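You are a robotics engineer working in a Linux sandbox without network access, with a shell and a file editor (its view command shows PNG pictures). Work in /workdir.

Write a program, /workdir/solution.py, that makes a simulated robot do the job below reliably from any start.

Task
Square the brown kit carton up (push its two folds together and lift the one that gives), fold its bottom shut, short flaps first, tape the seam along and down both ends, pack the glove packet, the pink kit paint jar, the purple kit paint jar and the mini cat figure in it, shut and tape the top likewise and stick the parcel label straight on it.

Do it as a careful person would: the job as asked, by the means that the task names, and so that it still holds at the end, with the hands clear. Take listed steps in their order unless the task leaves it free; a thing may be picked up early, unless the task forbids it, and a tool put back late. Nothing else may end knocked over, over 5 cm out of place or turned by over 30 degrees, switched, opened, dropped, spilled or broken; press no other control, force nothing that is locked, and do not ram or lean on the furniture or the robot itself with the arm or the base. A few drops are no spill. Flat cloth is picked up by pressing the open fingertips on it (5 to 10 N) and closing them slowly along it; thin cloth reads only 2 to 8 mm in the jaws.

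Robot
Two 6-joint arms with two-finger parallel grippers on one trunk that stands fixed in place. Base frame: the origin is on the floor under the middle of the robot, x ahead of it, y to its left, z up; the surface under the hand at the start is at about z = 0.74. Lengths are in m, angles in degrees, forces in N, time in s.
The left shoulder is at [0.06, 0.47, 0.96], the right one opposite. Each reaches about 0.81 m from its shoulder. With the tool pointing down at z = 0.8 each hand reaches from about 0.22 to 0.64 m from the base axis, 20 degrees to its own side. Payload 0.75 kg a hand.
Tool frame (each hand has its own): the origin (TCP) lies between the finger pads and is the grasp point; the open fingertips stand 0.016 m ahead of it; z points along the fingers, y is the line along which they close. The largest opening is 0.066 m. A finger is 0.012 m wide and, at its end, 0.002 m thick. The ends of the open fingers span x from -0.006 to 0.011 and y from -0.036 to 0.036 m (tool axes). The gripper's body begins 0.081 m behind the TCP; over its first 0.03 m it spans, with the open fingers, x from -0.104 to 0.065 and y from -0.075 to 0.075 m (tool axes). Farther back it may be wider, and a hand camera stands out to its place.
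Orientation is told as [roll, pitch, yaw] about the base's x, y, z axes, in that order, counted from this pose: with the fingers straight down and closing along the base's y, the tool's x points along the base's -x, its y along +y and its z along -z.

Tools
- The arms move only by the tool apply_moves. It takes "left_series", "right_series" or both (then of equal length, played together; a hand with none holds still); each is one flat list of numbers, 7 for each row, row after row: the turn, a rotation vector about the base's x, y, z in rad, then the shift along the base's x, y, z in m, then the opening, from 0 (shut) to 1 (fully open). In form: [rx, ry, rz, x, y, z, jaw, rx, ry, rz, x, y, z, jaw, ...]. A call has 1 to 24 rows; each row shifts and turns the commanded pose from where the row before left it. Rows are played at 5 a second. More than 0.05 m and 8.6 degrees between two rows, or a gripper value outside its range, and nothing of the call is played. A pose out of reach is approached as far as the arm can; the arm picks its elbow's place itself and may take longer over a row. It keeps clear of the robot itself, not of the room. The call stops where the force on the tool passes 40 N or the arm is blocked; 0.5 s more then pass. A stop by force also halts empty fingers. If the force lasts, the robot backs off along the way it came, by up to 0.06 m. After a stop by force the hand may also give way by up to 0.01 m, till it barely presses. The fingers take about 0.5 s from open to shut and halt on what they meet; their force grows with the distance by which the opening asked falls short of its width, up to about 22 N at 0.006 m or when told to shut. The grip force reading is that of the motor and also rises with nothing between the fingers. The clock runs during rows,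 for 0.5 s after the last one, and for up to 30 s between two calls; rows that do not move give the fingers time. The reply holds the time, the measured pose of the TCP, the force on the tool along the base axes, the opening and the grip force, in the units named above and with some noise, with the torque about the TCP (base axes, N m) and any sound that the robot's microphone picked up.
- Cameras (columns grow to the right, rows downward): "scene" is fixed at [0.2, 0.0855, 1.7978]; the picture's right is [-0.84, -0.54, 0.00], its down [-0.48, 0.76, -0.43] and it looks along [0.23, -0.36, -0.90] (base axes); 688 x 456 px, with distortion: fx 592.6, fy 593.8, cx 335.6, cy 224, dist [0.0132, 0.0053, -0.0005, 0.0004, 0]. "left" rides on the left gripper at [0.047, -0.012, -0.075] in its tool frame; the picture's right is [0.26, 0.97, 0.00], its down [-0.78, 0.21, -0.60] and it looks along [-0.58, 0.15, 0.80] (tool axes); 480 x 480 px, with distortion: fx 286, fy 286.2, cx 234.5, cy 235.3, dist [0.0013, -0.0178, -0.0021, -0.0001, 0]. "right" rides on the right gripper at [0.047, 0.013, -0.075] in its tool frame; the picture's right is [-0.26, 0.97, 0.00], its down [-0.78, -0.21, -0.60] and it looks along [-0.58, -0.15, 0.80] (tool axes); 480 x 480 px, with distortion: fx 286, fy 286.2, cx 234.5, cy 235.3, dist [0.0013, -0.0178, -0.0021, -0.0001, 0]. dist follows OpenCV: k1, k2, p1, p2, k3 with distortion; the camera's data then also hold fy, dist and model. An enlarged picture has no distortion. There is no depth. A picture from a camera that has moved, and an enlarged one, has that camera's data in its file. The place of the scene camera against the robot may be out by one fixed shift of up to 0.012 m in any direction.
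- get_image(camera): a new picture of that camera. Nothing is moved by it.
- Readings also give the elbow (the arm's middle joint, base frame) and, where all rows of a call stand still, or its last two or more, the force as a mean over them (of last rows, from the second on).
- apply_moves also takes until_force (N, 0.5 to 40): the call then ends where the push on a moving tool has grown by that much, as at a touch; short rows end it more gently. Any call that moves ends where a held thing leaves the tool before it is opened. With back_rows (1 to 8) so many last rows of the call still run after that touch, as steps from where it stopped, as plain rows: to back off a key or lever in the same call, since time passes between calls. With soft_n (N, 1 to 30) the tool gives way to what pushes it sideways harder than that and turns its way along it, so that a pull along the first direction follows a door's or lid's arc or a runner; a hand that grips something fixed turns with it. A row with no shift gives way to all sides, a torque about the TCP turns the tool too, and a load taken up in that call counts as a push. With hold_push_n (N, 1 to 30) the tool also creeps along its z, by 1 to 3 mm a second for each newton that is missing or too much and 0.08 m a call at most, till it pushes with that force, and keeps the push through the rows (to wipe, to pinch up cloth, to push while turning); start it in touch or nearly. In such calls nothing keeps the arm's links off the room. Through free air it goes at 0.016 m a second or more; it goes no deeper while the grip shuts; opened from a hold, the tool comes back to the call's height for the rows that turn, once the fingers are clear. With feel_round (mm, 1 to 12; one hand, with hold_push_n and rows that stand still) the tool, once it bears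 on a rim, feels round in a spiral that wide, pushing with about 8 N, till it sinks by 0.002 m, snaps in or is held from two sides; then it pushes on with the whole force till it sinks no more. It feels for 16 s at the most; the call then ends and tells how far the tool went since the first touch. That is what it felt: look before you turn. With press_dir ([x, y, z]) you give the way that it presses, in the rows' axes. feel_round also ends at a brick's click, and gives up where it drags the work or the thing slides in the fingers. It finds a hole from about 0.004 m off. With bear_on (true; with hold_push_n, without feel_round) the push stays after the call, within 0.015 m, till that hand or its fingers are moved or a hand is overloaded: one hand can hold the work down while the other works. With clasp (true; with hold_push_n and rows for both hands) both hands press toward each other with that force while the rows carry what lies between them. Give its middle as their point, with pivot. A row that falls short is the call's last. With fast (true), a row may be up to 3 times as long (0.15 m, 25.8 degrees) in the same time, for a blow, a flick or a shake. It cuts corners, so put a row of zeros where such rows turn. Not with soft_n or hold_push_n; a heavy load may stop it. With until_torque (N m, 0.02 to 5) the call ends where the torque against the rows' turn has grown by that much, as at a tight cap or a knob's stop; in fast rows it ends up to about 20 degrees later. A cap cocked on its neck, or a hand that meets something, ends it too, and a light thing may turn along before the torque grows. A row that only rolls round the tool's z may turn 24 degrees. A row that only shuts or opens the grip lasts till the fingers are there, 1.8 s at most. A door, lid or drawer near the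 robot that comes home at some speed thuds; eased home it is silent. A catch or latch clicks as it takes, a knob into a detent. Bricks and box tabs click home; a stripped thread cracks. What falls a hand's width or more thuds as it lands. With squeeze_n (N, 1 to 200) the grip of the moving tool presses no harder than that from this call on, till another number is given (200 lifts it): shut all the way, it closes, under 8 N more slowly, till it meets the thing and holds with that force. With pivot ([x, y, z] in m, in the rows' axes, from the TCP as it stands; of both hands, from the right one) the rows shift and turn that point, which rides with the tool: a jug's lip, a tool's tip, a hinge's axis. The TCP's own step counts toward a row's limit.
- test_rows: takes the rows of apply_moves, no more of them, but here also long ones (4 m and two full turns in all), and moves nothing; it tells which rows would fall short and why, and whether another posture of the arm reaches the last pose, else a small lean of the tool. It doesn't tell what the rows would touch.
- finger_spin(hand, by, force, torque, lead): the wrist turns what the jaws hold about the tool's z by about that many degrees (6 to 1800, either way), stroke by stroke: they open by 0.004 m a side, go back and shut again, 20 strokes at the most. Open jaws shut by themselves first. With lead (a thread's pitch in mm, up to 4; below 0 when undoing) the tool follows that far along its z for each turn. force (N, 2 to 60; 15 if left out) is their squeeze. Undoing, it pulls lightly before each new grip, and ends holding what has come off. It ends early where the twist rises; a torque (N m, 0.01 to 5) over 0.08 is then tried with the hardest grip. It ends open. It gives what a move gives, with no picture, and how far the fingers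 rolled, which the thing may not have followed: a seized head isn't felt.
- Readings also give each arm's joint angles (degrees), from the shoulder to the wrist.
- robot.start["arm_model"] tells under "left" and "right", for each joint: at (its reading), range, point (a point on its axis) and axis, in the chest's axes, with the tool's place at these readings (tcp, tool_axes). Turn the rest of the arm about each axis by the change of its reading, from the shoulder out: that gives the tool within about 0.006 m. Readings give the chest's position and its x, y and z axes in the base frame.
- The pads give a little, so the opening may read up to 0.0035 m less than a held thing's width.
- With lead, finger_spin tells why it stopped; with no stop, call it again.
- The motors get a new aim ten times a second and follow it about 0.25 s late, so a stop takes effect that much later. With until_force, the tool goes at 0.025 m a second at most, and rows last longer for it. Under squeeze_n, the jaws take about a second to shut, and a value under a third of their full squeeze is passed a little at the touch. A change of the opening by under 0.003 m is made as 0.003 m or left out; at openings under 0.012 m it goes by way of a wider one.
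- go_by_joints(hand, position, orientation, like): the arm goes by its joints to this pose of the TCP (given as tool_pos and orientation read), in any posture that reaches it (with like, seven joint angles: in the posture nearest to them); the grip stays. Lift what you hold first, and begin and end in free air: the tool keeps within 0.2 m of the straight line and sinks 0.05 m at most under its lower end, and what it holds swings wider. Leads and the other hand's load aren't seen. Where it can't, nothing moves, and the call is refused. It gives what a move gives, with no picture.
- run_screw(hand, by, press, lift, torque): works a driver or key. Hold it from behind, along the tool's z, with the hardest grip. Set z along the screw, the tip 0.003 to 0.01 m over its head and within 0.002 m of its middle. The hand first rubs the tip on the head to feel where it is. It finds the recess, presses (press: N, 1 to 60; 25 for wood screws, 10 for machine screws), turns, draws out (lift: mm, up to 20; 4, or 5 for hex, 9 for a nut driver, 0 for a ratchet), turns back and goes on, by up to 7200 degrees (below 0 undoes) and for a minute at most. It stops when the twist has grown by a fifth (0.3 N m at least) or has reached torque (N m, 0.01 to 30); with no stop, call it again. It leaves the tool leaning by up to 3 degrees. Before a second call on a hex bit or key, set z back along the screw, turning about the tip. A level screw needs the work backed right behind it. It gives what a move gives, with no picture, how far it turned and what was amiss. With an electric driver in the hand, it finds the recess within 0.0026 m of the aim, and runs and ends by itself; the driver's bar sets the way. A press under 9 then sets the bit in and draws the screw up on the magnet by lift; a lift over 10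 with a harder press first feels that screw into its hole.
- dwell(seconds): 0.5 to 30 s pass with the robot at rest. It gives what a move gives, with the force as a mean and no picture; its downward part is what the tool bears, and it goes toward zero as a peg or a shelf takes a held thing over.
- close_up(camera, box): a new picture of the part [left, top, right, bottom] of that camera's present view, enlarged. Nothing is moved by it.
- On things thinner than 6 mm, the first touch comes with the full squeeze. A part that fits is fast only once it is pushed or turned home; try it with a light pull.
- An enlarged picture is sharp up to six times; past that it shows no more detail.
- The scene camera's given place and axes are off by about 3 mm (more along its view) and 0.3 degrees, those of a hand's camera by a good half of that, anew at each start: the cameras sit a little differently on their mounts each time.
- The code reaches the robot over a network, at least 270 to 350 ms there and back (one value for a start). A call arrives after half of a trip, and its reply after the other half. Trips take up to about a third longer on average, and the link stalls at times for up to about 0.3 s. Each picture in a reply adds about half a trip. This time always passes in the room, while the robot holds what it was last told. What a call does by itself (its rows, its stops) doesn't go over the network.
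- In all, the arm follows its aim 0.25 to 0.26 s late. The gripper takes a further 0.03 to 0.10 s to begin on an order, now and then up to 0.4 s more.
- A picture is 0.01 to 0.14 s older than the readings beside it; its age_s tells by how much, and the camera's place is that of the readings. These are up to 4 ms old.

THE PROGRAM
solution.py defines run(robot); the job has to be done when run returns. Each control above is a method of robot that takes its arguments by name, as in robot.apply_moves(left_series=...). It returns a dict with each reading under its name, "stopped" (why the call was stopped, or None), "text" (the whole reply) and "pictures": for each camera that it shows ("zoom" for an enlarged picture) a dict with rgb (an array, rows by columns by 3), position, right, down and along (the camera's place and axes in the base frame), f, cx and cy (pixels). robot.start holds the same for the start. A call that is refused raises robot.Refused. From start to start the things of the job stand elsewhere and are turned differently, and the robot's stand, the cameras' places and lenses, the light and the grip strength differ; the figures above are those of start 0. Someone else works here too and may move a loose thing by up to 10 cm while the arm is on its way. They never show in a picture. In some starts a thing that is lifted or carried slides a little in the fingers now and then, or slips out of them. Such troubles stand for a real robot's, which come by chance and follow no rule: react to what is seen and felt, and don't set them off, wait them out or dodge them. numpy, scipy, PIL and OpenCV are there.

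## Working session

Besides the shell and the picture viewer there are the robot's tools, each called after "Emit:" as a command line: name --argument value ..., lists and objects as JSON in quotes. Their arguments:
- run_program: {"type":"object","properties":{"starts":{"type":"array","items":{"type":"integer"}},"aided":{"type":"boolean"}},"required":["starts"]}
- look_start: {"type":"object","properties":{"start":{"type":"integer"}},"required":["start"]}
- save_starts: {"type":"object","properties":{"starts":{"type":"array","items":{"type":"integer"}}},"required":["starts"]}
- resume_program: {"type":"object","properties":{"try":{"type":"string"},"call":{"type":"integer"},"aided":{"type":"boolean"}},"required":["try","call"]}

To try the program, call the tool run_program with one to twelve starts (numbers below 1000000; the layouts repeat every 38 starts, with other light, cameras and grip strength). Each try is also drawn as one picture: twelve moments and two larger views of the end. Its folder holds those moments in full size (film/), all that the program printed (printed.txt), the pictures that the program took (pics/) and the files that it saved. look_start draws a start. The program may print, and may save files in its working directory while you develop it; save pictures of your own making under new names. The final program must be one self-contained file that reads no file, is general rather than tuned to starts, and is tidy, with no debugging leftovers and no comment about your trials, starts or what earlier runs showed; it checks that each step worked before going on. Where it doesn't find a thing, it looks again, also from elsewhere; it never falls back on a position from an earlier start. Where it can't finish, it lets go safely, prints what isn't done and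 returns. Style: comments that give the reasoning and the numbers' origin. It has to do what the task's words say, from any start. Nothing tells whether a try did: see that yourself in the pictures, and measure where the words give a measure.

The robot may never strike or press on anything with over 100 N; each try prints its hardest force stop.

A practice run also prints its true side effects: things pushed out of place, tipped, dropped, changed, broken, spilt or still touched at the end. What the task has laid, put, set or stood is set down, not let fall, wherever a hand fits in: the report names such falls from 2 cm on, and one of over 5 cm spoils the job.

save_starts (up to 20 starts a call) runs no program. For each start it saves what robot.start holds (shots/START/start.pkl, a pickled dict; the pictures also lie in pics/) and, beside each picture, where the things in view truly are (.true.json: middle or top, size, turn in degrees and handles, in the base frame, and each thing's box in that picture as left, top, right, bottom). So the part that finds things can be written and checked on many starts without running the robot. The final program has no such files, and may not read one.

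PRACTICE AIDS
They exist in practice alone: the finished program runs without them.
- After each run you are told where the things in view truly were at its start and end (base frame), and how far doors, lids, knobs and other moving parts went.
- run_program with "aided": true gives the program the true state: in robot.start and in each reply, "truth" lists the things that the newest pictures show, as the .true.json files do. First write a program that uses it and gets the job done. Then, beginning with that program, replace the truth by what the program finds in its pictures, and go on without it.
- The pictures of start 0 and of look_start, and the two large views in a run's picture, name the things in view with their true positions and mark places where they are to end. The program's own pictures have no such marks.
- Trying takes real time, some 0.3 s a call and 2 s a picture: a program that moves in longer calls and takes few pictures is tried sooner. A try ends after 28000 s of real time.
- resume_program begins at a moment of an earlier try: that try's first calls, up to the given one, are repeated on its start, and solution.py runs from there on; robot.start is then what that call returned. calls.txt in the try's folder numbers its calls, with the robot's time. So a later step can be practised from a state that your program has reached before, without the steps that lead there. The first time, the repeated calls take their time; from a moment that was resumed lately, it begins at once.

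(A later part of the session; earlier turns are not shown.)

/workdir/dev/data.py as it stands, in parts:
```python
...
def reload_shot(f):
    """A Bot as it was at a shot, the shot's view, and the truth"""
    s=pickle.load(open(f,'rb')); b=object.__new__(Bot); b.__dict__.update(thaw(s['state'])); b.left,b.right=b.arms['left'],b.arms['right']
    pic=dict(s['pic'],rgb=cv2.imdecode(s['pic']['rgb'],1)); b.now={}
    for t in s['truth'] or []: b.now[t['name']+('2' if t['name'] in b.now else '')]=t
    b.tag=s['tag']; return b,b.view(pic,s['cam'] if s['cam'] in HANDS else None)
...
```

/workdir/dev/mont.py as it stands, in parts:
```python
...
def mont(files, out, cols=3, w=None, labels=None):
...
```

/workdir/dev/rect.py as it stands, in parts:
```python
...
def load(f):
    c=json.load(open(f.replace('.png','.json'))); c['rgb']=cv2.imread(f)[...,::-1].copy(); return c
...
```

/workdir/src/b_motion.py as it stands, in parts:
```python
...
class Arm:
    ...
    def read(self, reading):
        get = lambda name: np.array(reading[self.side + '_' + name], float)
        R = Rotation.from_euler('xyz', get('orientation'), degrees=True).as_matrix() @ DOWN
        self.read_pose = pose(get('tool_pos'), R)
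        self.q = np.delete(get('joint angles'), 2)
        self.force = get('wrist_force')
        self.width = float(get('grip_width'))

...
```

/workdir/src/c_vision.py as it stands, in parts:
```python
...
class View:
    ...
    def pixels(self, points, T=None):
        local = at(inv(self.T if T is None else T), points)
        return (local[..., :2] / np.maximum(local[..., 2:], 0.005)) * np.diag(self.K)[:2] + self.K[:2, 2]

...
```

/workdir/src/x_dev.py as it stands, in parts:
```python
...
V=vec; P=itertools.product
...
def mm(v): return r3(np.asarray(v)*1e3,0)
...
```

```bash
cd /workdir; sed -n 1,200p src/c_vision.py; cat exp/h1.py; cat dev/lib.py
```

```text
# ---------------------------------------------------------------- cameras


def nudge(p, about=np.zeros(3)):
    """A small correction: a shift p[:3] in mm and a turn p[3:] in degrees about a point."""
    R = spin(p[3:])
    return pose(p[:3] / 1000 + about - R @ about, R)


def camera_pose(picture):
    axes = np.column_stack([picture[name] for name in ('right', 'down', 'along')])
    return pose(picture['position'], Rotation.from_matrix(axes).as_matrix())


class View:
    """A picture freed of distortion, with the camera's pose as the robot gave it."""

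    def __init__(self, picture):
        f = picture['f']
        self.K = np.array([[f, 0, picture['cx']], [0, picture.get('fy', f), picture['cy']], [0, 0, 1]])
        rgb = np.asarray(picture['rgb'], np.float32)
        if picture.get('dist') is not None:
            rgb = cv2.undistort(rgb, self.K, np.array(picture['dist'], float))
        self.rgb = rgb
        self.given = self.T = camera_pose(picture)
        self.side = self.q = None  # the hand that carries the camera, and its arm's joint angles
        self.free = np.ones(rgb.shape[:2], np.float32)  # 0 where the robot hides the room
        self.colours = self.light = self.scale = None
        self.tints = {}

    def pixels(self, points, T=None):
        local = at(inv(self.T if T is None else T), points)
        return (local[..., :2] / np.maximum(local[..., 2:], 0.005)) * np.diag(self.K)[:2] + self.K[:2, 2]

    def rays(self, pixels):
        xy = (np.asarray(pixels, float) - self.K[:2, 2]) / np.diag(self.K)[:2]
        return np.concatenate([xy, np.ones(xy.shape[:-1] + (1,))], -1) @ self.T[:3, :3].T

    def on_level(self, pixels, z):
        rays = self.rays(pixels)
        return self.T[:3, 3] + rays * ((z - self.T[2, 3]) / rays[..., 2:])

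    def hide(self, points, margin=6):
        """Marks the convex hull of these points as hidden."""
        hull = cv2.convexHull(np.clip(self.pixels(points), -3000, 3000).astype(np.int32))
        cv2.fillConvexPoly(self.free, hull, 0)
        cv2.polylines(self.free, [hull], True, 0, 2 * margin)

    def hide_balls(self, points, radius):
        depths = at(inv(self.T), points)[:, 2]
        for pixel, depth in zip(np.clip(self.pixels(points), -3000, 3000).astype(int).tolist(), depths):
            if depth > radius + 0.01:
                cv2.circle(self.free, pixel, int(self.K[0, 0] * radius / depth) + 1, 0, -1)

    def look_up(self, image, points):
        """The image's values at these points, and how well each is seen, from 0 to 1."""
        pixels = self.pixels(points)
        return sample(image, pixels), sample(self.free, pixels)

    def balance(self):
        """Gives the colours as logarithms, relative to the grey table: brightness, red against
        green and blue against green. That takes out each camera's exposure and colour cast."""
        logs = np.log(cv2.GaussianBlur(self.rgb, (0, 0), 0.7) + 6) @ np.float32([[1 / 3, 1, 0], [1 / 3, -1, -1], [1 / 3, 0, 1]])
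        values, seen = self.look_up(logs, grid(TABLE)[24:-24:2, :-48:2])
        values = values[seen > 0.99] if (seen > 0.99).sum() > 50 else logs.reshape(-1, 3)
        grey = values[(np.abs(values[:, 1] - 0.02) < 0.16) & (np.abs(values[:, 2] + 0.06) < 0.16) & (values[:, 0] > 3.9)]
        self.colours = logs - np.median(grey if len(grey) > 20 else values, 0)
        self.light = self.colours[..., 0].copy()
        self.scale = self.K[0, 0] / max(self.T[2, 3] - TABLE, 0.15) / 1.2  # pixels to a metre, roughly


def grid(z):
    """Points 4 mm apart on a level over the table, as far as the hands reach."""
    x, y = np.meshgrid(np.arange(0.152, 0.82, 0.004), np.arange(-0.84, 0.58, 0.004), indexing='ij')
    return np.stack([x, y, np.full_like(x, z)], -1)


def sample(image, pixels):
    """The image's values at pixels given as a table; 0 beyond its border."""
    pixels = np.asarray(pixels, np.float32)
    return cv2.remap(image, pixels[..., 0], pixels[..., 1], cv2.INTER_LINEAR)


def finger_points(width):
    """The corners of each finger in the tool's frame: a thin triangle, 12 mm wide at its end."""
    return [np.array([[x, sign * (width / 2 + y), z] for z, xs, ys in ((0.016, (-0.006, 0.008), (0, 0.003)),
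                                                                       (-0.06, (-0.024, 0.024), (0, 0.022)))
                      for x in xs for y in ys]) for sign in (-1, 1)]


def edge_points(edges, step=0.008):
    """Points along edges (from, to), each with a second point that gives the edge's direction."""
    rows = []
    for a, b in edges:
        a, b = np.asarray(a, float), np.asarray(b, float)
        count = max(2, int(norm(b - a) / step))
        rows += [(p, p + 0.002 * unit(b - a)) for p in a + np.outer((np.arange(count) + 0.5) / count, b - a)]
    return np.array(rows)


def find_steps(view, image, points, reach, least):
    """Looks across each edge, within reach pixels, for where the image falls most steeply.

    Seen from the camera, an edge runs with its bright side on the left. Gives which points had
    such a step, the pixels where it lies and the edges' normals in the picture."""
    here, ahead = view.pixels(points[:, 0]), view.pixels(points[:, 1])
    along = (ahead - here) / np.maximum(np.linalg.norm(ahead - here, axis=1, keepdims=True), 1e-9)
    normal = np.column_stack([-along[:, 1], along[:, 0]])
    offsets = np.arange(-reach - 2, reach + 2.1, 0.5)
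    line = here[:, None] + offsets[None, :, None] * normal[:, None]
    profile = np.mean([sample(image, line + k * along[:, None]) for k in (-1.5, 0, 1.5)], 0)
    profile = ndimage.gaussian_filter1d(profile, 1.5, axis=1)
    free = ndimage.minimum_filter1d(sample(view.free, line), 9, axis=1)[:, 3:-3] > 0.99
    fall = np.where(free, profile[:, :-6] - profile[:, 6:], 0)
    best = np.argmax(fall[:, 1:-1] * (1 - 0.3 * (offsets[4:-4] / reach) ** 2), axis=1) + 1
    a, b, c = (fall[np.arange(len(best)), best + k] for k in (-1, 0, 1))
    found = (b > least) & (b >= a) & (b >= c) & (a > 0) & (c > 0) & free[:, free.shape[1] // 2]
    offset = offsets[3:-3][best] + 0.25 * (a - c) / np.minimum(a - 2 * b + c, -1e-9)
    return found, here + offset[:, None] * normal, normal


# Hue (the angle of blue against red, both taken against green), its tolerance, and the
# strength from which it counts in full; measured on the things themselves.
HUES = {'brown': (-55, 22, 0.27), 'pink': (28, 14, 0.35), 'purple': (61, 14, 0.35), 'blue': (145, 22, 0.45),
        'red': (-3, 12, 0.6), 'orange': (-56, 18, 0.75)}


def tint(view, name):
    """How much each pixel is of that colour, from 0 to 1."""
    if name not in view.tints:
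        light, red, blue = np.moveaxis(view.colours, -1, 0)
        strength = np.hypot(red, blue)
        if name in ('light', 'white'):
            image = np.clip(0.6 + light if name == 'light' else light / 0.25, 0, 1) * np.clip(2 - strength / 0.2, 0, 1)
        elif name == 'dark':
            image = np.clip((-0.2 - light) / 0.5, 0, 1)
        elif name == 'relief':  # grey with shading, as opposed to the even table
            slope = np.hypot(*np.gradient(cv2.GaussianBlur(light, (0, 0), view.scale / 2000))) * view.scale / 1000
            image = cv2.GaussianBlur(np.clip(slope / 0.03 - 0.3, 0, 1) * (strength < 0.16) * view.free, (0, 0), view.scale / 200)
        else:
            hue, tolerance, full = HUES[name]
            off = wrap(np.degrees(np.arctan2(blue, red)) - hue) / tolerance
            image = np.clip((strength / full - 0.2) / 0.8, 0, 1) * np.exp(-off ** 4) * np.clip((light + 1.6) / 0.5, 0, 1)
        view.tints[name] = image.astype(np.float32)
    return view.tints[name]


# A pattern is a list of level patches: (colour, weight, points in the thing's frame).


def rectangle(x0, x1, y0, y1, z, step=0.003):
    xs, ys = (a + (b - a) * (np.arange(n) + 0.5) / n
              for a, b, n in ((a, b, int((b - a) / step) + 1) for a, b in ((x0, x1), (y0, y1))))
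    return np.array([(x, y, z) for x in xs for y in ys])


def border(x0, x1, y0, y1, z, width, step=0.003):
    """A band round a rectangle, or within its edge if the width is negative."""
    grow, shrink = max(width, 0), max(-width, 0)
    a0, a1, b0, b1 = x0 - grow, x1 + grow, y0 - grow, y1 + grow
    x0, x1, y0, y1 = x0 + shrink, x1 - shrink, y0 + shrink, y1 - shrink
    return np.vstack([rectangle(*part, z, step) for part in
                      ((a0, x0, b0, b1), (x1, a1, b0, b1), (x0, x1, b0, y0), (x0, x1, y1, b1))])


def ring(inner, outer, z, step=0.0015):
    points = rectangle(-outer, outer, -outer, outer, z, step)
    radius = np.hypot(points[:, 0], points[:, 1])
    return points[(radius >= inner) & (radius < outer)]


def likeness(views, pattern, T):
    """How well the pictures show the pattern at T, up to about 1, and what share of it they see."""
    total, least = 0, 1
    for colour, weight, points in pattern:
        looks = np.array([view.look_up(tint(view, colour), at(T, points)[None]) for view in views])[:, :, 0]
        seen = looks[:, 1].sum(0)
        total += weight * (looks[:, 0] * looks[:, 1]).sum() / (seen.sum() + 0.02 * len(points))
        least = min(least, np.minimum(seen, 1).mean())
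    return total, least


def climb(score, steps, rounds=5):
    """The best offsets near 0 for a score, by trying steps that are halved in each round."""
    p, best = np.zeros(len(steps)), score(np.zeros(len(steps)))
    for step in np.outer(0.5 ** np.arange(rounds), steps):
        for _ in range(8):
            before = best
            for change in np.vstack([np.diag(step), -np.diag(step)]):
                trial = score(p + change)
                if trial > best:
                    p, best = p + change, trial
            if best == before:
                break
    return p


def slid(T, p):
    """T moved on the table by p[:2] and turned about its own upright axis by p[2]."""
    return pose(T[:3, 3] + vec(p[0], p[1], 0), rot(Z, p[2]) @ T[:3, :3])
class B2(Bot):
    drop=None; watch=False
    def call(s,name,**k):
        if s.drop and name=='apply_moves' and s.drop[0]+'_series' in k and 'travel' in s.where():
            side,share=s.drop; r=np.reshape(k[side+'_series'],(-1,7)); i=int(share*len(r)); r[i:,6]=np.minimum(r[i:,6]*0+(s.arms[side].width+0.012)/0.066,1); s.arms[side].jaw=r[-1,6]
            k[side+'_series']=[float(x) for x in r.ravel()]; s.drop=None; s.dropped=(i,len(r))
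        r=Bot.call(s,name,**k)
        if s.watch and name=='apply_moves':
            t=s.now.get('mini cat figure'); t and s.right.tcp[1,3]>-0.3 and log(s.n,s.where()[-30:],'R',mm(s.right.tcp[:3,3]),r3(s.right.tcp[:3,2],2),f'w{s.right.width*1e3:.0f}',mm(at(s.gauge,V(*t['centre']))),t['yaw'],t['tilt'])
        return r
    def rest(s,name,near):
        s.go_home(*HANDS); s.call('get_image',camera='scene')
        key={PACKET:'glove packet',CAT:'mini cat figure',GUN:'red tape gun'}.get(name,'jar')
        L=[t for k,t in s.now.items() if key in k and 'centre' in t and (key!='jar' or norm(at(s.gauge,V(*t['centre']))[:2]-s.places[PINK if name==PURPLE else PURPLE][:2,3])>0.015)]
        if not L: log(s.n,'DROP',name,s.dropped,'unseen'); return None
        t=L[0]; c=at(s.gauge,V(*t['centre'])); log(s.n,'DROP',name,s.dropped,mm(c),t['yaw'],t['tilt'],'handles' in t and t['handles'] and mm(V(*t['handles'][0])-t['centre']))
        s.places[name]=standing(*c[:2],near,0)
        if t['tilt']>10: s.look_closer(name,c); return None
        return s.true_place(name)
def run(robot):
    b=B2(robot,STATES); b.steps('survey'); rng=np.random.default_rng(int(abs(robot.start['left_tool_pos'][0])*1e5))
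    if b.plan_room()[0]>0.18:
        b.watch=True; b.steps('make_room'); return
    for name in (PINK,PACKET,PURPLE):
        try:
            for k in range(2):
                z=TABLE+SIZES[name][2]/2
                spots=[pose((rng.uniform(0.3,0.5),rng.uniform(-0.05,0.3),z)) for _ in range(40)]
                spots=[K for K in spots if norm((K-b.places[name])[:2,3])>0.14 and gap(K[:3,3][None],b.things([name]))>0.05][:3]
                plan=b.plan_carry('left',name,spots,False)
                if not plan or not b.pick('left',name,plan[0]): break
                b.drop='left',rng.uniform(0.1,0.8); b.travel('left',shifted(plan[1],rng.uniform(0.06,0.15)*Z),b.around()); b.left.load=np.zeros((0,3)); b.shift('left',0.03*Z)
                K=b.rest(name,z)
                if K is None: break
                b.places[name]=K
        except Trouble as e: log('trouble',e); b.left.load=np.zeros((0,3)); b.places.setdefault(name,pose((0.4,0.5,0.76)))
    flat=b.box; box=Box(standing(0.36,-0.115,UPRIGHT,125)); box.flaps.update(dict.fromkeys(SIDES,90)); home=b.places[GUN]
    try:
        for k in range(5):
            b.box=flat; b.take_gun(); b.box=box; first=b.gun_on(END,-0.052,135,0.025); last=shifted(b.gun_on(SEAM,0.1,UPRIGHT_GUN),0.045*Z)
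            if k%3==2:
                b.drop='right',rng.uniform(0.2,0.9); b.travel('right',first,b.around())
            else:
                b.travel('right',first,b.around()); b.travel('right',last,b.around())
                b.drop='right',rng.uniform(0.15,0.8); b.travel('right',shifted(home@b.hold,0.07*Z),b.around())
            b.right.load=np.zeros((0,3)); b.gun_home=None; b.box=flat; b.shift('right',0.03*Z)
            K=b.rest(GUN,0.769)
            if K is None: break
            b.places[GUN]=K
    except Trouble as e: log('trouble',e)
import glob as _g
for _f in sorted(_g.glob('/workdir/src/[a-x]_*.py')): exec(compile(open(_f).read(),_f,'exec'))
np.set_printoptions(precision=3,suppress=True,linewidth=170)
exec(open('/workdir/dev/data.py').read())
```

```bash
cd /workdir; grep -l 'gun has slipped' runs/*/log.txt | while read f; do echo "== $f"; grep -B3 -A4 'gun has slipped' $f | cut -c1-250; done | head -120; ls runs | wc -l; grep -c '^[0-9]* tape ' runs/1[01]*/log.txt | awk -F: '{s+=$2} END {print s}'
```

```text
== runs/109_start0/log.txt
382 sight 0.79 droop 2.8 true 4.7
431 tape  F -38,-24,-3,17 S -81,-63,-46,-28,-10,15,24,49,66,83,100 | lat,rot [-1, 0] [11, 4]
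433 !!  row 4 (right ): the held thing left the tool seal>tape_end>insist>return_gun>travel
433 RETRY Trying again, as the tape gun has slipped out of the fingers. step>return_gun>check_gun
437 tape_end [348,-125] h126.8 sk2.4 n95 f91 l90 r90 n~100
482 AGAIN tape gun [683, -542, 769] ?
482 RETRY Trying again, as the right hand cannot reach [ 0.71 -0.63  0.83]. step>take_gun>travel
483 tape_end [348,-125] h126.8 sk2.4 n95 f91 l90 r90 n~100
== runs/116_start22/log.txt
816 seal [364,-111] h124.9 sk-2.6 n89 f90 l47 r50
824 !!  row 5 (right ): the held thing left the tool seal>tape_end>insist>tape>travel
825 tape 
825 RETRY Trying again, as the tape gun has slipped out of the fingers. step>tape>tape>check_gun
831 tape_end [364,-111] h124.9 sk-2.6 n89 f90 l47 r50
841 AGAIN tape gun [526, -524, 769] [-1, 0, 1]
858 sight 0.79 droop 2.0 true 3.3
913 tape  F -52 snap-24,-24,-3,18 S -81,-63,-46,-28,-10,15,32,49,66,83,100 | lat,rot [0, -1] [10, 4]
== runs/116_start30/log.txt
498 sight 0.65 droop 3.3 true 2.7
548 tape  F -31,-17,4,24 S -81,-72,-54,-37,-19,7,24,41,58,75,100 | lat,rot [1, -1] [12, 5]
549 !!  row 18 (right ): the held thing left the tool seal>tape_end>insist>return_gun>travel
550 RETRY Trying again, as the tape gun has slipped out of the fingers. step>return_gun>check_gun
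556 tape_end [342,-114] h119.7 sk2.4 n93 f94 l90 r90 n~101
566 AGAIN tape gun [595, -480, 769] [6, -7, -16]
579 AGAIN tape gun [593, -482, 769] [4, -10, -10]
579 check tape None [4, -10, -10]
== runs/118_start15/log.txt
1033 sight 0.79 droop 2.5 true 3.7
1085 tape  F -52 snap-38,-38,-24,-3 S -99,-81,-63,-46,-28,-10,7,24,41,58,83,100 | lat,rot [-5, 0] [0, 4]
1087 !!  row 7 (right ): the held thing left the tool seal>tape_end>insist>return_gun>travel
1088 RETRY Trying again, as the tape gun has slipped out of the fingers. step>return_gun>check_gun
1094 tape_end [356,-115] h115.6 sk-2.6 n90 f94 l90 r90 n~96
1104 AGAIN tape gun [600, -533, 769] [10, 0, -11]
1109 check tape ok [-3, 8, -4]
1118 check tape ok [-18, -2, 0]
== runs/118_start18/log.txt
997 sight 0.76 droop 2.2 true 2.6
1048 tape  F -52,-45 snap-31,-31,-17,4 S -99,-90,-72,-54,-37,-19,7,15,32,49,75,92 | lat,rot [-1, 0] [8, 5]
1050 !!  row 11 (right ): the held thing left the tool seal>tape_end>insist>return_gun>travel
1051 RETRY Trying again, as the tape gun has slipped out of the fingers. step>return_gun>check_gun
1058 tape_end [366,-122] h122.6 sk-2.6 n90 f94 l90 r90
1068 AGAIN tape gun [520, -565, 769] [0, 0, 1]
1089 tape_end [366,-122] h122.6 sk-2.6 n90 f94 l90 r90
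1103 label seen 0.80 [-12, -32, 76] 0.9 true ([-10, -32, 73], 0, 35) (1, 0) box [1, 0, -2]
237
189
```

```bash
cd /workdir; cat dev/data.py; sed -n 200,281p src/c_vision.py; cat dev/plan.py
```

```text
import glob,json,os,time
def shots(run): return [pickle.load(open(f,'rb')) for f in sorted(glob.glob(f'/workdir/runs/{run}/shot_*.pkl'))]
def mont(ims,cols,w,out='/workdir/v/a.png'):
    ims=[cv2.resize(np.clip(i,0,255).astype(np.uint8),(w,int(i.shape[0]*w/i.shape[1])),interpolation=cv2.INTER_AREA) for i in ims]
    ims=[np.dstack([i]*3) if i.ndim==2 else i for i in ims]
    rows=[ims[k:k+cols] for k in range(0,len(ims),cols)]; o=[]
    for r in rows:
        R_=np.zeros((max(i.shape[0] for i in r),cols*w,3),np.uint8)
        for k,i in enumerate(r): R_[:i.shape[0],k*w:(k+1)*w]=i
        o.append(R_)
    cv2.imwrite(out,np.vstack(o)[...,::-1])
def load(run):
    """Eyes with the views of a survey run, the truth, the shots"""
    start=int(run.split('start')[1]); st=pickle.load(open(f'/workdir/shots/{start}/start.pkl','rb')) if start<38 else None
    class R: pass
    R.start=st; b=Eyes(R); S=shots(run); T={}
    for s in S:
        for t in s['truth'] or []: T[t['name']+(str(t['centre']) if 'jar' in t['name'] else '')]=t
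    def view(s):
        for h in HANDS: b.arms[h].q=s['q'][h]; b.arms[h].width=s['w'][h]
        v=b.view(s['pic'],s['cam'] if s['cam'] in HANDS else None); v.tag=s['tag']; return v
    return b,view,S,T
RUNS=[os.path.basename(d) for d in sorted(glob.glob('/workdir/runs/079_*'),key=lambda d:int(d.split('start')[1]))]
def calibrated(run):
    b,view,S,T=load(run); c=pickle.load(open(f'/workdir/runs/{run}/cal.pkl','rb'))
    for h in HANDS: b.arms[h].__dict__.update(c['arms'][h])
    b.__dict__.update(c['own']); F={}
    for k,t in T.items():
        if 'centre' in t and 'yaw' in t: F[k]=c['gauge']@pose(t['centre'],rot(Z,t['yaw']))
    return b,[view(s) for s in S],F
def rect(v,K,z,half,n=160,im=None):
    a=np.linspace(-half,half,n); x,y=np.meshgrid(a,-a); P_=at(K,np.stack([x,y,0*x+z],-1)); c,w=v.look_up(v.rgb if im is None else im,P_)
    return c*(0.4+0.6*(w[...,None] if c.ndim==3 else w)),w.mean()
def reload_shot(f):
    """A Bot as it was at a shot, the shot's view, and the truth"""
    s=pickle.load(open(f,'rb')); b=object.__new__(Bot); b.__dict__.update(thaw(s['state'])); b.left,b.right=b.arms['left'],b.arms['right']
    pic=dict(s['pic'],rgb=cv2.imdecode(s['pic']['rgb'],1)); b.now={}
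    for t in s['truth'] or []: b.now[t['name']+('2' if t['name'] in b.now else '')]=t
    b.tag=s['tag']; return b,b.view(pic,s['cam'] if s['cam'] in HANDS else None)
def dots(v,P_,c=(0,255,0),im=None,r=1):
    im=np.clip(v.rgb,0,255).astype(np.uint8).copy() if im is None else im
    for p in v.pixels(P_).reshape(-1,2): cv2.circle(im,tuple(int(x) for x in np.clip(np.round(p),-9,9999)),r,c,-1)
    return im
    return pose(T[:3, 3] + vec(p[0], p[1], 0), rot(Z, p[2]) @ T[:3, :3])


def refine(score, T, turn, rounds=5):
    return slid(T, climb(lambda p: score(slid(T, p)), (0.004, 0.004, turn), rounds))


def plan(views, colour, z):
    """That colour's share at each point of the grid, over all the views that see the point."""
    points = grid(z)
    looks = np.array([view.look_up(tint(view, colour), points) for view in views])
    return ((looks[:, 0] * looks[:, 1]).sum(0) / (looks[:, 1].sum(0) + 0.3)).astype(np.float32)


def search(views, pattern, height, yaws, allowed):
    """The pose, among the allowed points of the grid, at which the pattern shows best. Paint
    splashes and prints fall apart here, since the views agree only at a patch's true height."""
    plans = [plan(views, colour, height + points[0, 2]) for colour, _, points in pattern]
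    best = -np.inf, None
    for yaw in yaws:
        score = 0
        for shares, (_, weight, points) in zip(plans, pattern):
            cells = np.round((points @ rot(Z, yaw).T)[:, :2] / 0.004).astype(int)
            half = np.abs(cells).max()
            kernel = np.zeros((2 * half + 1,) * 2, np.float32)
            np.add.at(kernel, tuple((cells + half).T), weight / len(points))
            score = score + cv2.filter2D(shares, -1, kernel, borderType=cv2.BORDER_CONSTANT)
        score = np.where(allowed, score, -9)
        if score.max() > best[0]:
            best = score.max(), pose(grid(height).reshape(-1, 3)[score.argmax()], rot(Z, yaw))
    return best[1]


def draw_figure(balls, points, sight):
    """A white figure made of ellipsoids (middle, half axes), as seen along lines through these
    points: its brightness against the table under light from above, and where it is."""
    local, way = (points[..., None, :] - balls[:, 0]) / balls[:, 1], sight / balls[:, 1]
    a, b, c = (way ** 2).sum(1), (local * way).sum(-1), (local ** 2).sum(-1) - 1
    root = b * b - a * c
    near = np.where(root > 0, (np.sqrt(np.abs(root)) - b) / a, -9)
    first = near.argmax(-1)
    hit = points + near.max(-1)[..., None] * sight
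    normal = (hit - balls[first, 0]) / balls[first, 1] ** 2
    low, high = (balls[:, 0] - balls[:, 1]).min(0), (balls[:, 0] + balls[:, 1]).max(0)
    ground = points + sight * ((low[2] - points[..., 2:]) / sight[2])
    shadow = np.exp(-((ground[..., :2] / np.maximum((high - low)[:2] / 2, 0.025)) ** 2).sum(-1))
    inside = near.max(-1) > -9
    light = 0.25 * normal[..., 2] / np.linalg.norm(normal, axis=-1) + 0.18 * hit[..., 2] / high[2] - 0.075  # fitted to close-ups
    return np.where(inside, light, -0.6 * shadow).astype(np.float32), inside


def detail(image):
    return cv2.GaussianBlur(image, (0, 0), 0.7) - cv2.GaussianBlur(image, (0, 0), 2.5)


def match_figure(views, balls, middle, yaws, span=0.016):
    """The pose near that middle at which a drawing of the figure correlates best with the views."""
    step, half = 0.00125, 40
    reach = half + int(span / step)
    x, y = np.mgrid[-reach:reach + 1, -reach:reach + 1] * step
    level = np.stack([x, y, 0 * x], -1)
    core = level[reach - half:reach + half + 1, reach - half:reach + half + 1]
    scores, total = np.zeros((len(yaws), *np.subtract(x.shape, 2 * half))), 0.15
    for view in views:
        sight = view.T[:3, 3] - middle
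        light, free = view.look_up(view.light, middle + level)
        if unit(sight)[2] < 0.6 or free[reach - 24:reach + 25, reach - 24:reach + 25].mean() < 0.8:
            continue
        weight = min(view.K[0, 0] / norm(sight) / 1000, 1.5) ** 2
        total += weight
        light = detail(light)
        for k, yaw in enumerate(yaws):
            drawing, inside = draw_figure(balls, core @ rot(Z, yaw), unit(sight) @ rot(Z, yaw))
            drawing = detail(drawing)
            mask = cv2.dilate(inside.astype(np.float32), np.ones((3, 3)), iterations=4)
            add = lambda image, kernel: cv2.matchTemplate(image * free, kernel * mask, cv2.TM_CCORR)
            floor = 0.0003 * mask.sum()  # the pictures' grain
            scores[k] += weight * add(light, drawing) / np.sqrt((add(light ** 2, 1) + floor) * (add(1, drawing ** 2) + floor))
    k, i, j = np.unravel_index(scores.argmax(), scores.shape)
    return scores.max() / total, pose(middle + level[i + half, j + half], rot(Z, yaws[k]))


"""kinematic stand-in: Dry(start) has the true layout and perfect arms"""
exec(open('/workdir/dev/lib.py').read())
import sys,traceback,copy
DB=pickle.load(open('/workdir/dev/db.pkl','rb')); FRICTION[:]=0; SAG[:]=0
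class Fake:
    class Refused(Exception): pass
    def __init__(s,start):
        s.start=pickle.load(open(f'/workdir/shots/{start}/start.pkl','rb')); s.rd=dict(s.start); s.n=s.rows=0; s.cmd={}; s.hold=0.002
        for h in HANDS: s.put(h,HOME[h]); s.start.update({k:v for k,v in s.rd.items() if k!='pictures'})
    def put(s,h,T):
        q=ik(h,T); s.cmd[h]=T
        if q is not None: s.rd[h+'_joint angles']=list(np.insert(q,2,0))
        s.rd[h+'_tool_pos']=list(T[:3,3]); s.rd[h+'_orientation']=Rotation.from_matrix(T[:3,:3]@DOWN.T).as_euler('xyz',degrees=True)
    def reply(s): s.n+=1; return dict(s.rd,text='',stopped=None,pictures={})
    def apply_moves(s,left_series=None,right_series=None,**k):
        s.rows+=len(left_series or right_series)//7
        for h,r in (('left',left_series),('right',right_series)):
            if r:
                T=s.cmd[h]
                for row in np.reshape(r,(-1,7)): T=pose(T[:3,3]+row[3:6],Rotation.from_rotvec(row[:3]).as_matrix()@T[:3,:3])
                s.put(h,T); s.rd[h+'_grip_width']=max(row[6]*0.066,s.hold if 'squeeze_n' in k or s.rd[h+'_grip_width']==s.hold else 0)
        return s.reply()
    def __getattr__(s,n): return lambda **k:s.reply()
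class Dry(TOPCLASS):
    def __init__(s,start):
        F=Fake(start); st=pickle.load(open(f'/workdir/shots/{start}/start.pkl','rb')); R=copy.copy(F.start)
        s.mk=None; F.start=st; TOPCLASS.__init__(s,F)
        for h in HANDS: s.arms[h].read(F.rd); s.arms[h].restart()
        d=DB[start]; s.places=dict(d['places']); s.box=Tube(d['flat']); s.front,s.left_edge=d['edges'] or (0.25,0.42)
        s.places.setdefault(LEAFLET,standing(0.68,-0.25,TABLE,0)); s.places.setdefault(GUN,standing(0.52,-0.64,0.769,5)); s.notes=[]; s.start=start
    def ck(s,n): pass
    def lower(s,sides,*a,**k): return s.arms[list(sides)[0]].tcp[2,3]-0.006
    def pin_ledge(s,w,h): K=s.box.frame; TOPCLASS.pin_ledge(s,w,h); s.box.frame=K; return 0
    def roll(s,face,along,slope,off):
        TOPCLASS.roll(s,face,along,slope,off); return ['rip'] if off<0 else []
    def check_label(s): pass
    def aim_label(s): s.notes.append(f'L:{s.label_hold}')
    def sight_gun(s): return 1
    def match(s,*a,**k): return 0,None
    def look_down(s,*a): pass
    def seam_taped(s): return True
    def feel_table(s,*a): TOPCLASS.feel_table(s,*a); return 0
    def check_place(s,side,name): return np.eye(4)
    def report(s,t): raise
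    def unbend(s,st,fl,*a):
        TOPCLASS.unbend(s,st,fl,*a)
    def check_pinch(s,side): pass
    def find_box(s,*a,**k): s.go_home(*HANDS); return True
    def find_again(s,name): raise Trouble('find again '+name)
    def rate(s,*a,**k): s.found=TOPCLASS.rate(s,*a,**k); return s.found
    def best(s,side,make,*a,**k):
        o=TOPCLASS.best(s,side,make,*a,**k); s.rate(side,[make(*o)],*a[1:4]); s.notes.append(f"{sys._getframe(1).f_code.co_name[:6]}.{side[0]}{s.found[0]*1e3:.0f}"); s.way=o; return o
    def pick(s,side,name,T):
        s.robot.hold=SIZES[name][1]; s.notes.append(f"{side[0]}:{name[:3]}{np.degrees(np.arccos(min(1,-T[2,2]))):.0f}"); return TOPCLASS.pick(s,side,name,T)
    def take_gun(s): s.robot.hold=0.022; TOPCLASS.take_gun(s)
    def return_gun(s): TOPCLASS.return_gun(s); s.robot.hold=0.002
    def release(s,*a): s.robot.hold=0.002; return TOPCLASS.release(s,*a)
def each(f,starts=None):
    from multiprocessing import Pool
    global _f; _f=f
    with Pool(2) as p:
        for line in p.imap(_one,starts or [int(a) for a in sys.argv[1:]] or range(38)): print(line,flush=True)
def _one(start):
    b=Dry(start); t0=time.time()
    try: r=_f(b) or ''
    except Trouble as e: r=f'TROUBLE {e} in '+'>'.join(f.name for f in traceback.extract_tb(e.__traceback__)[2:])
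    return f"{start} {' '.join(b.notes)} {r} [{b.robot.n} calls {b.robot.rows} rows {time.time()-t0:.0f}s]"
def why(b,side,path,boxes,width=0.0):
    arm=b.arms[side]; out=[]
    for T in path:
        q=arm.joints_for(T)
        if q is None: out.append('ik'); continue
        R=b.room(side,[],width); pts=at(T,R.points); g=[gap(pts,[x]) for x in boxes]; k=int(np.argmin(g))
        w=R.points[np.argmin([gap(p[None],[boxes[k]]) for p in pts])]
        out.append(f"s{slack(side,q)*1e3:.0f} a{R.clearance(q)*1e3:.0f} g{g[k]*1e3:.0f}#{k-len(boxes)}{mm(w)} q{r3(q,0)}")
    return '\n   '.join(out)
def from_ck(run,name):
    b=Dry(int(run.split('start')[1])%38); st=thaw(pickle.load(open(f'/workdir/runs/{run}/ck_{name}.pkl','rb')))
    for k in ('box','places','front','left_edge','homes'): setattr(b,k,st[k])
    for h in HANDS:
        a=b.arms[h]; s=st['arms'][h]; a.zero,a.base=s.zero,s.base; b.robot.put(h,fk(h,s.aim)); b.robot.rd[h+'_grip_width']=s.width; a.read(b.robot.rd); a.restart(); a.jaw=s.jaw
    return b
```

```bash
cd /workdir; cat > /tmp/g1.py <<'E'
exec(open('/workdir/dev/lib.py').read())
import itertools
rows={}
for d in sorted(glob.glob('runs/119_*'))+['runs/109_start0','runs/116_start30','runs/118_start15']:
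    fs=sorted(glob.glob(d+'/shot_*.pkl')); out=[]
    for f in fs[::-1][:40]:
        s=pickle.load(open(f,'rb')); t=[t for t in s['truth'] or [] if 'gun' in t['name']]
        out.append((f[-8:-4],s['cam'],s['tag'][-22:],t and (mm(t[0]['centre']),t[0]['yaw'],t[0]['tilt'])))
    print(d); [print('   ',*o) for o in out[:3]]
E
python3 /tmp/g1.py
```

```text
runs/119_start1
    0200 scene  []
    0183 right take_gun>check_place ([545, -609, 769], 3.0, 0)
    0176 left look_closer>look_round ([545, -609, 769], 3.0, 0)
runs/119_start12
    0124 right look_closer>look_round ([463, -184, 800], 85.0, 90)
    0122 right look_closer>look_round ([463, -184, 800], 85.0, 90)
    0120 right look_closer>look_round ([463, -184, 800], 85.0, 90)
runs/119_start18
    0150 scene  []
    0133 right take_gun>check_place ([471, -529, 769], -1.0, 0)
    0127 left look_closer>look_round ([471, -529, 769], -1.0, 0)
runs/119_start2
    0137 right look_closer>look_round ([441, -170, 800], 118.0, 90)
    0135 right look_closer>look_round ([441, -170, 800], 118.0, 90)
    0133 right look_closer>look_round ([441, -170, 800], 118.0, 90)
runs/119_start20
    0168 right look_closer>look_round ([402, -370, 797], 44.0, 89)
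    0166 right look_closer>look_round ([402, -370, 797], 44.0, 89)
    0164 right look_closer>look_round ([402, -370, 797], 44.0, 89)
runs/119_start21
    0124 right look_closer>look_round ([439, -91, 792], 123.0, 90)
    0122 right look_closer>look_round ([439, -91, 792], 123.0, 90)
    0120 right look_closer>look_round ([439, -91, 792], 123.0, 90)
runs/119_start24
    0083 scene  []
    0067 right take_gun>check_place ([549, -716, 769], 17.0, 0)
    0063 scene  []
runs/119_start26
    0129 scene  []
    0116 right take_gun>check_place ([438, -576, 769], 10.0, 0)
    0112 scene  ([438, -576, 769], 10.0, 0)
runs/119_start30
    0148 scene ush_feeder>check_place []
    0130 scene ush_feeder>check_place []
    0114 left carry>pick>check_place []
runs/119_start5
    0152 scene  []
    0140 right take_gun>check_place ([482, -137, 779], 105.0, 2)
    0136 scene  ([482, -137, 779], 105.0, 2)
runs/119_start7
    0095 scene  []
    0077 right take_gun>check_place ([487, -636, 769], -10.0, 0)
    0072 scene  ([487, -636, 769], -10.0, 0)
runs/119_start9
    0147 right look_closer>look_round ([397, -138, 800], 128.0, 89)
    0145 right look_closer>look_round ([397, -138, 800], 128.0, 89)
    0143 right look_closer>look_round ([397, -138, 800], 128.0, 89)
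runs/109_start0
    0486 scene  []
    0485 scene seal>tape_end>insist []
    0484 scene seal>tape_end>insist []
runs/116_start30
    1136 scene  ([484, -719, 769], 34.0, 0)
    1135 scene take_label>check_place []
    1131 scene take_label []
runs/118_start15
    1262 scene  ([559, -480, 786], 75.0, 90)
    1261 scene seal>tape_end>insist ([559, -480, 786], 75.0, 90)
    1248 right t>take_gun>check_place ([566, -484, 786], 69.0, 90)
```

```bash
cd /workdir; cat > /tmp/g2.py <<'E'
exec(open('/workdir/dev/lib.py').read())
ims=[]
for f in ['119_start12/shot_0124','119_start2/shot_0137','119_start20/shot_0168','119_start21/shot_0124','119_start9/shot_0147','118_start15/shot_1248']:
    b,v=reload_shot(f'runs/{f}.pkl'); ims.append(v.rgb)
for f in ['119_start1/shot_0200','119_start18/shot_0150','119_start24/shot_0083','119_start26/shot_0129','119_start5/shot_0152','119_start7/shot_0095']:
    b,v=reload_shot(f'runs/{f}.pkl'); p=v.pixels(V(0.45,-0.35,0.76)).astype(int); x0=np.clip(p[0]-150,0,388); y0=np.clip(p[1]-150,0,156); ims.append(v.rgb[y0:y0+300,x0:x0+300])
mont(ims,4,380)
E
python3 /tmp/g2.py
```

```text
(no output)
```

View /workdir/v/a.png

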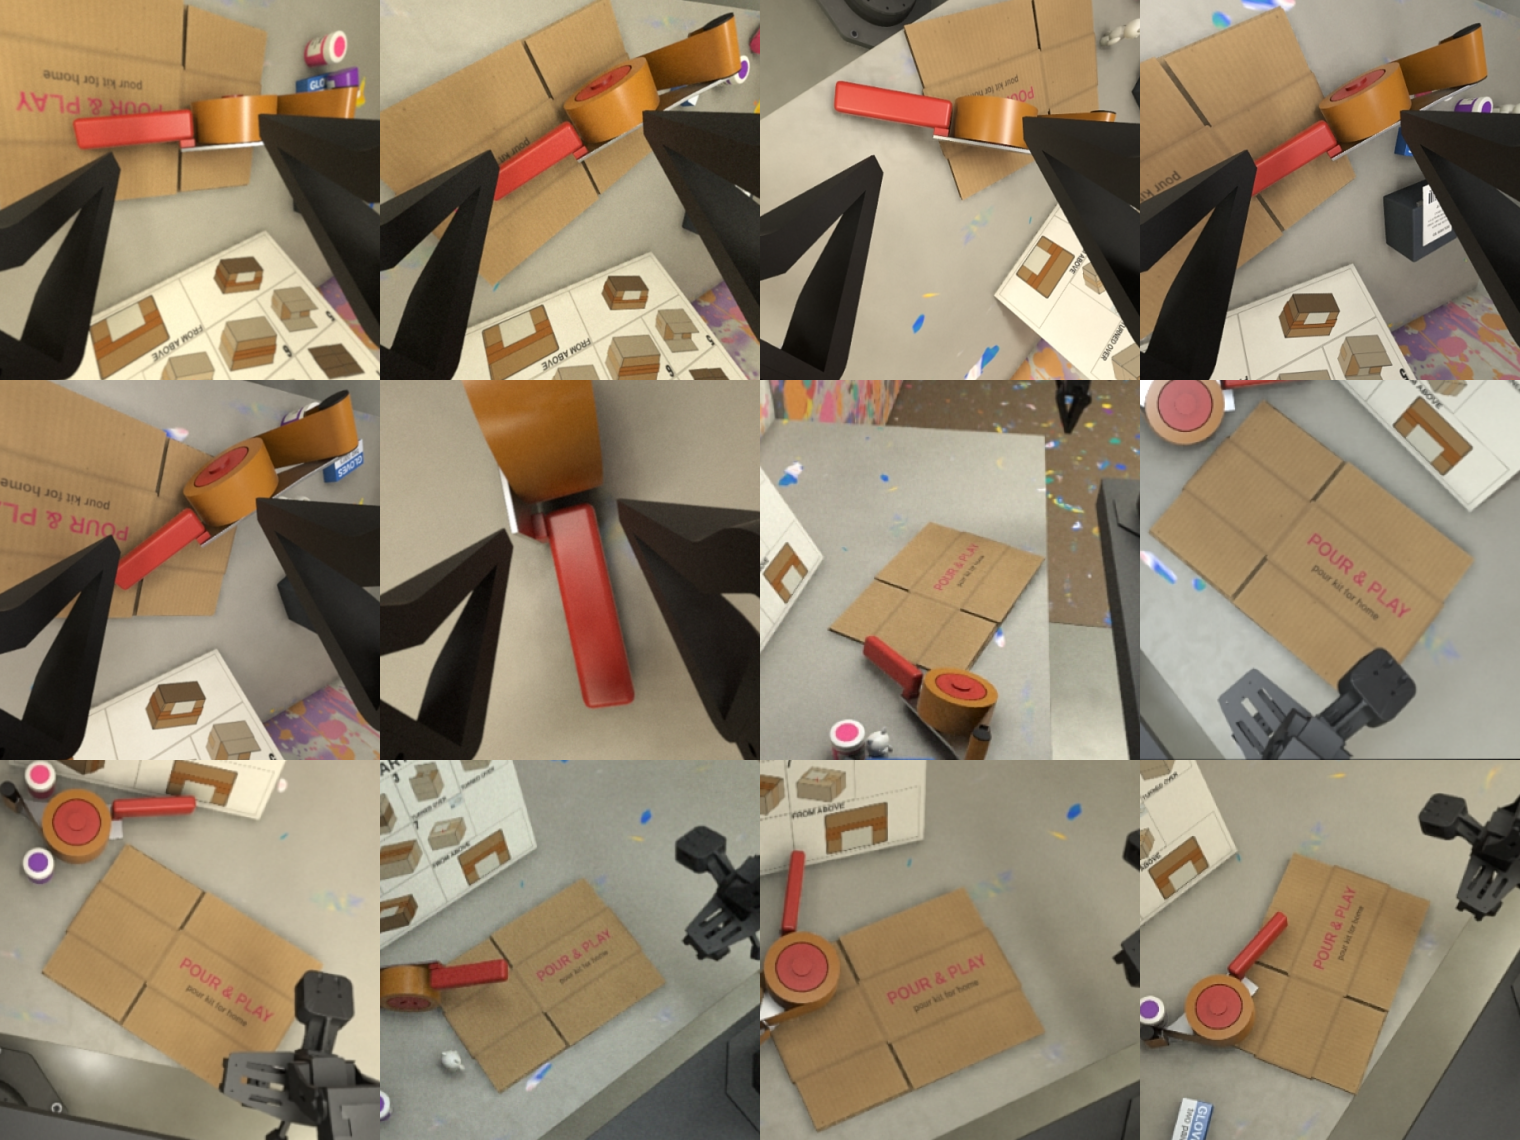

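```bash
cd /workdir; ls runs/109_start0 | grep shot_04 | tail -22 | tr '\n' ' '; cat > /tmp/g2.py <<'E'
exec(open('/workdir/dev/lib.py').read())
ims=[]
fs=[f for f in sorted(glob.glob('runs/109_start0/shot_04*.pkl')) if 437<int(f[-8:-4])<450][:4]+[f for f in sorted(glob.glob('runs/116_start30/shot_05*.pkl')) if 556<int(f[-8:-4])<567][:4]
for f in fs:
    s=pickle.load(open(f,'rb')); im=s['pic']['rgb']; im=cv2.imdecode(im,1) if im.ndim<3 else im; ims.append(im); print(f,[(t['centre'],t['yaw'],t['tilt']) for t in s['truth'] or [] if 'gun' in t['name']])
mont(ims,4,380)
E
python3 /tmp/g2.py; grep -n 'AGAIN\|RETRY\|check tape' runs/116_start30/log.txt | cut -c1-150
```

```text
shot_0446.pkl shot_0448.pkl shot_0449.pkl shot_0450.pkl shot_0452.pkl shot_0454.pkl shot_0456.pkl shot_0458.pkl shot_0460.pkl shot_0463.pkl shot_0465.pkl shot_0467.pkl shot_0470.pkl shot_0473.pkl shot_0475.pkl shot_0477.pkl shot_0479.pkl shot_0481.pkl shot_0483.pkl shot_0484.pkl shot_0485.pkl shot_0486.pkl runs/109_start0/shot_0438.pkl []
runs/109_start0/shot_0440.pkl [([0.687, -0.588, 0.767], 109.0, 176)]
runs/109_start0/shot_0442.pkl [([0.687, -0.588, 0.767], 109.0, 176)]
runs/109_start0/shot_0444.pkl [([0.687, -0.588, 0.767], 109.0, 176)]
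runs/116_start30/shot_0557.pkl [([0.58, -0.513, 0.789], 67.0, 90)]
runs/116_start30/shot_0559.pkl [([0.58, -0.513, 0.789], 67.0, 90)]
runs/116_start30/shot_0561.pkl [([0.58, -0.513, 0.789], 67.0, 90)]
runs/116_start30/shot_0563.pkl [([0.58, -0.513, 0.789], 67.0, 90)]
3:105 AGAIN cat figure [284, 18, 778] [3, -3, 7]
26:550 RETRY Trying again, as the tape gun has slipped out of the fingers. step>return_gun>check_gun
28:566 AGAIN tape gun [595, -480, 769] [6, -7, -16]
29:579 AGAIN tape gun [593, -482, 769] [4, -10, -10]
30:579 check tape None [4, -10, -10]
31:583 check tape ok [-13, 6, 0]
32:595 check tape ok [-4, 10, -6]
33:607 check tape None [-1, 1, 1]
34:607 RETRY Trying again, as the tape gun cannot be picked up. step>take_gun
```

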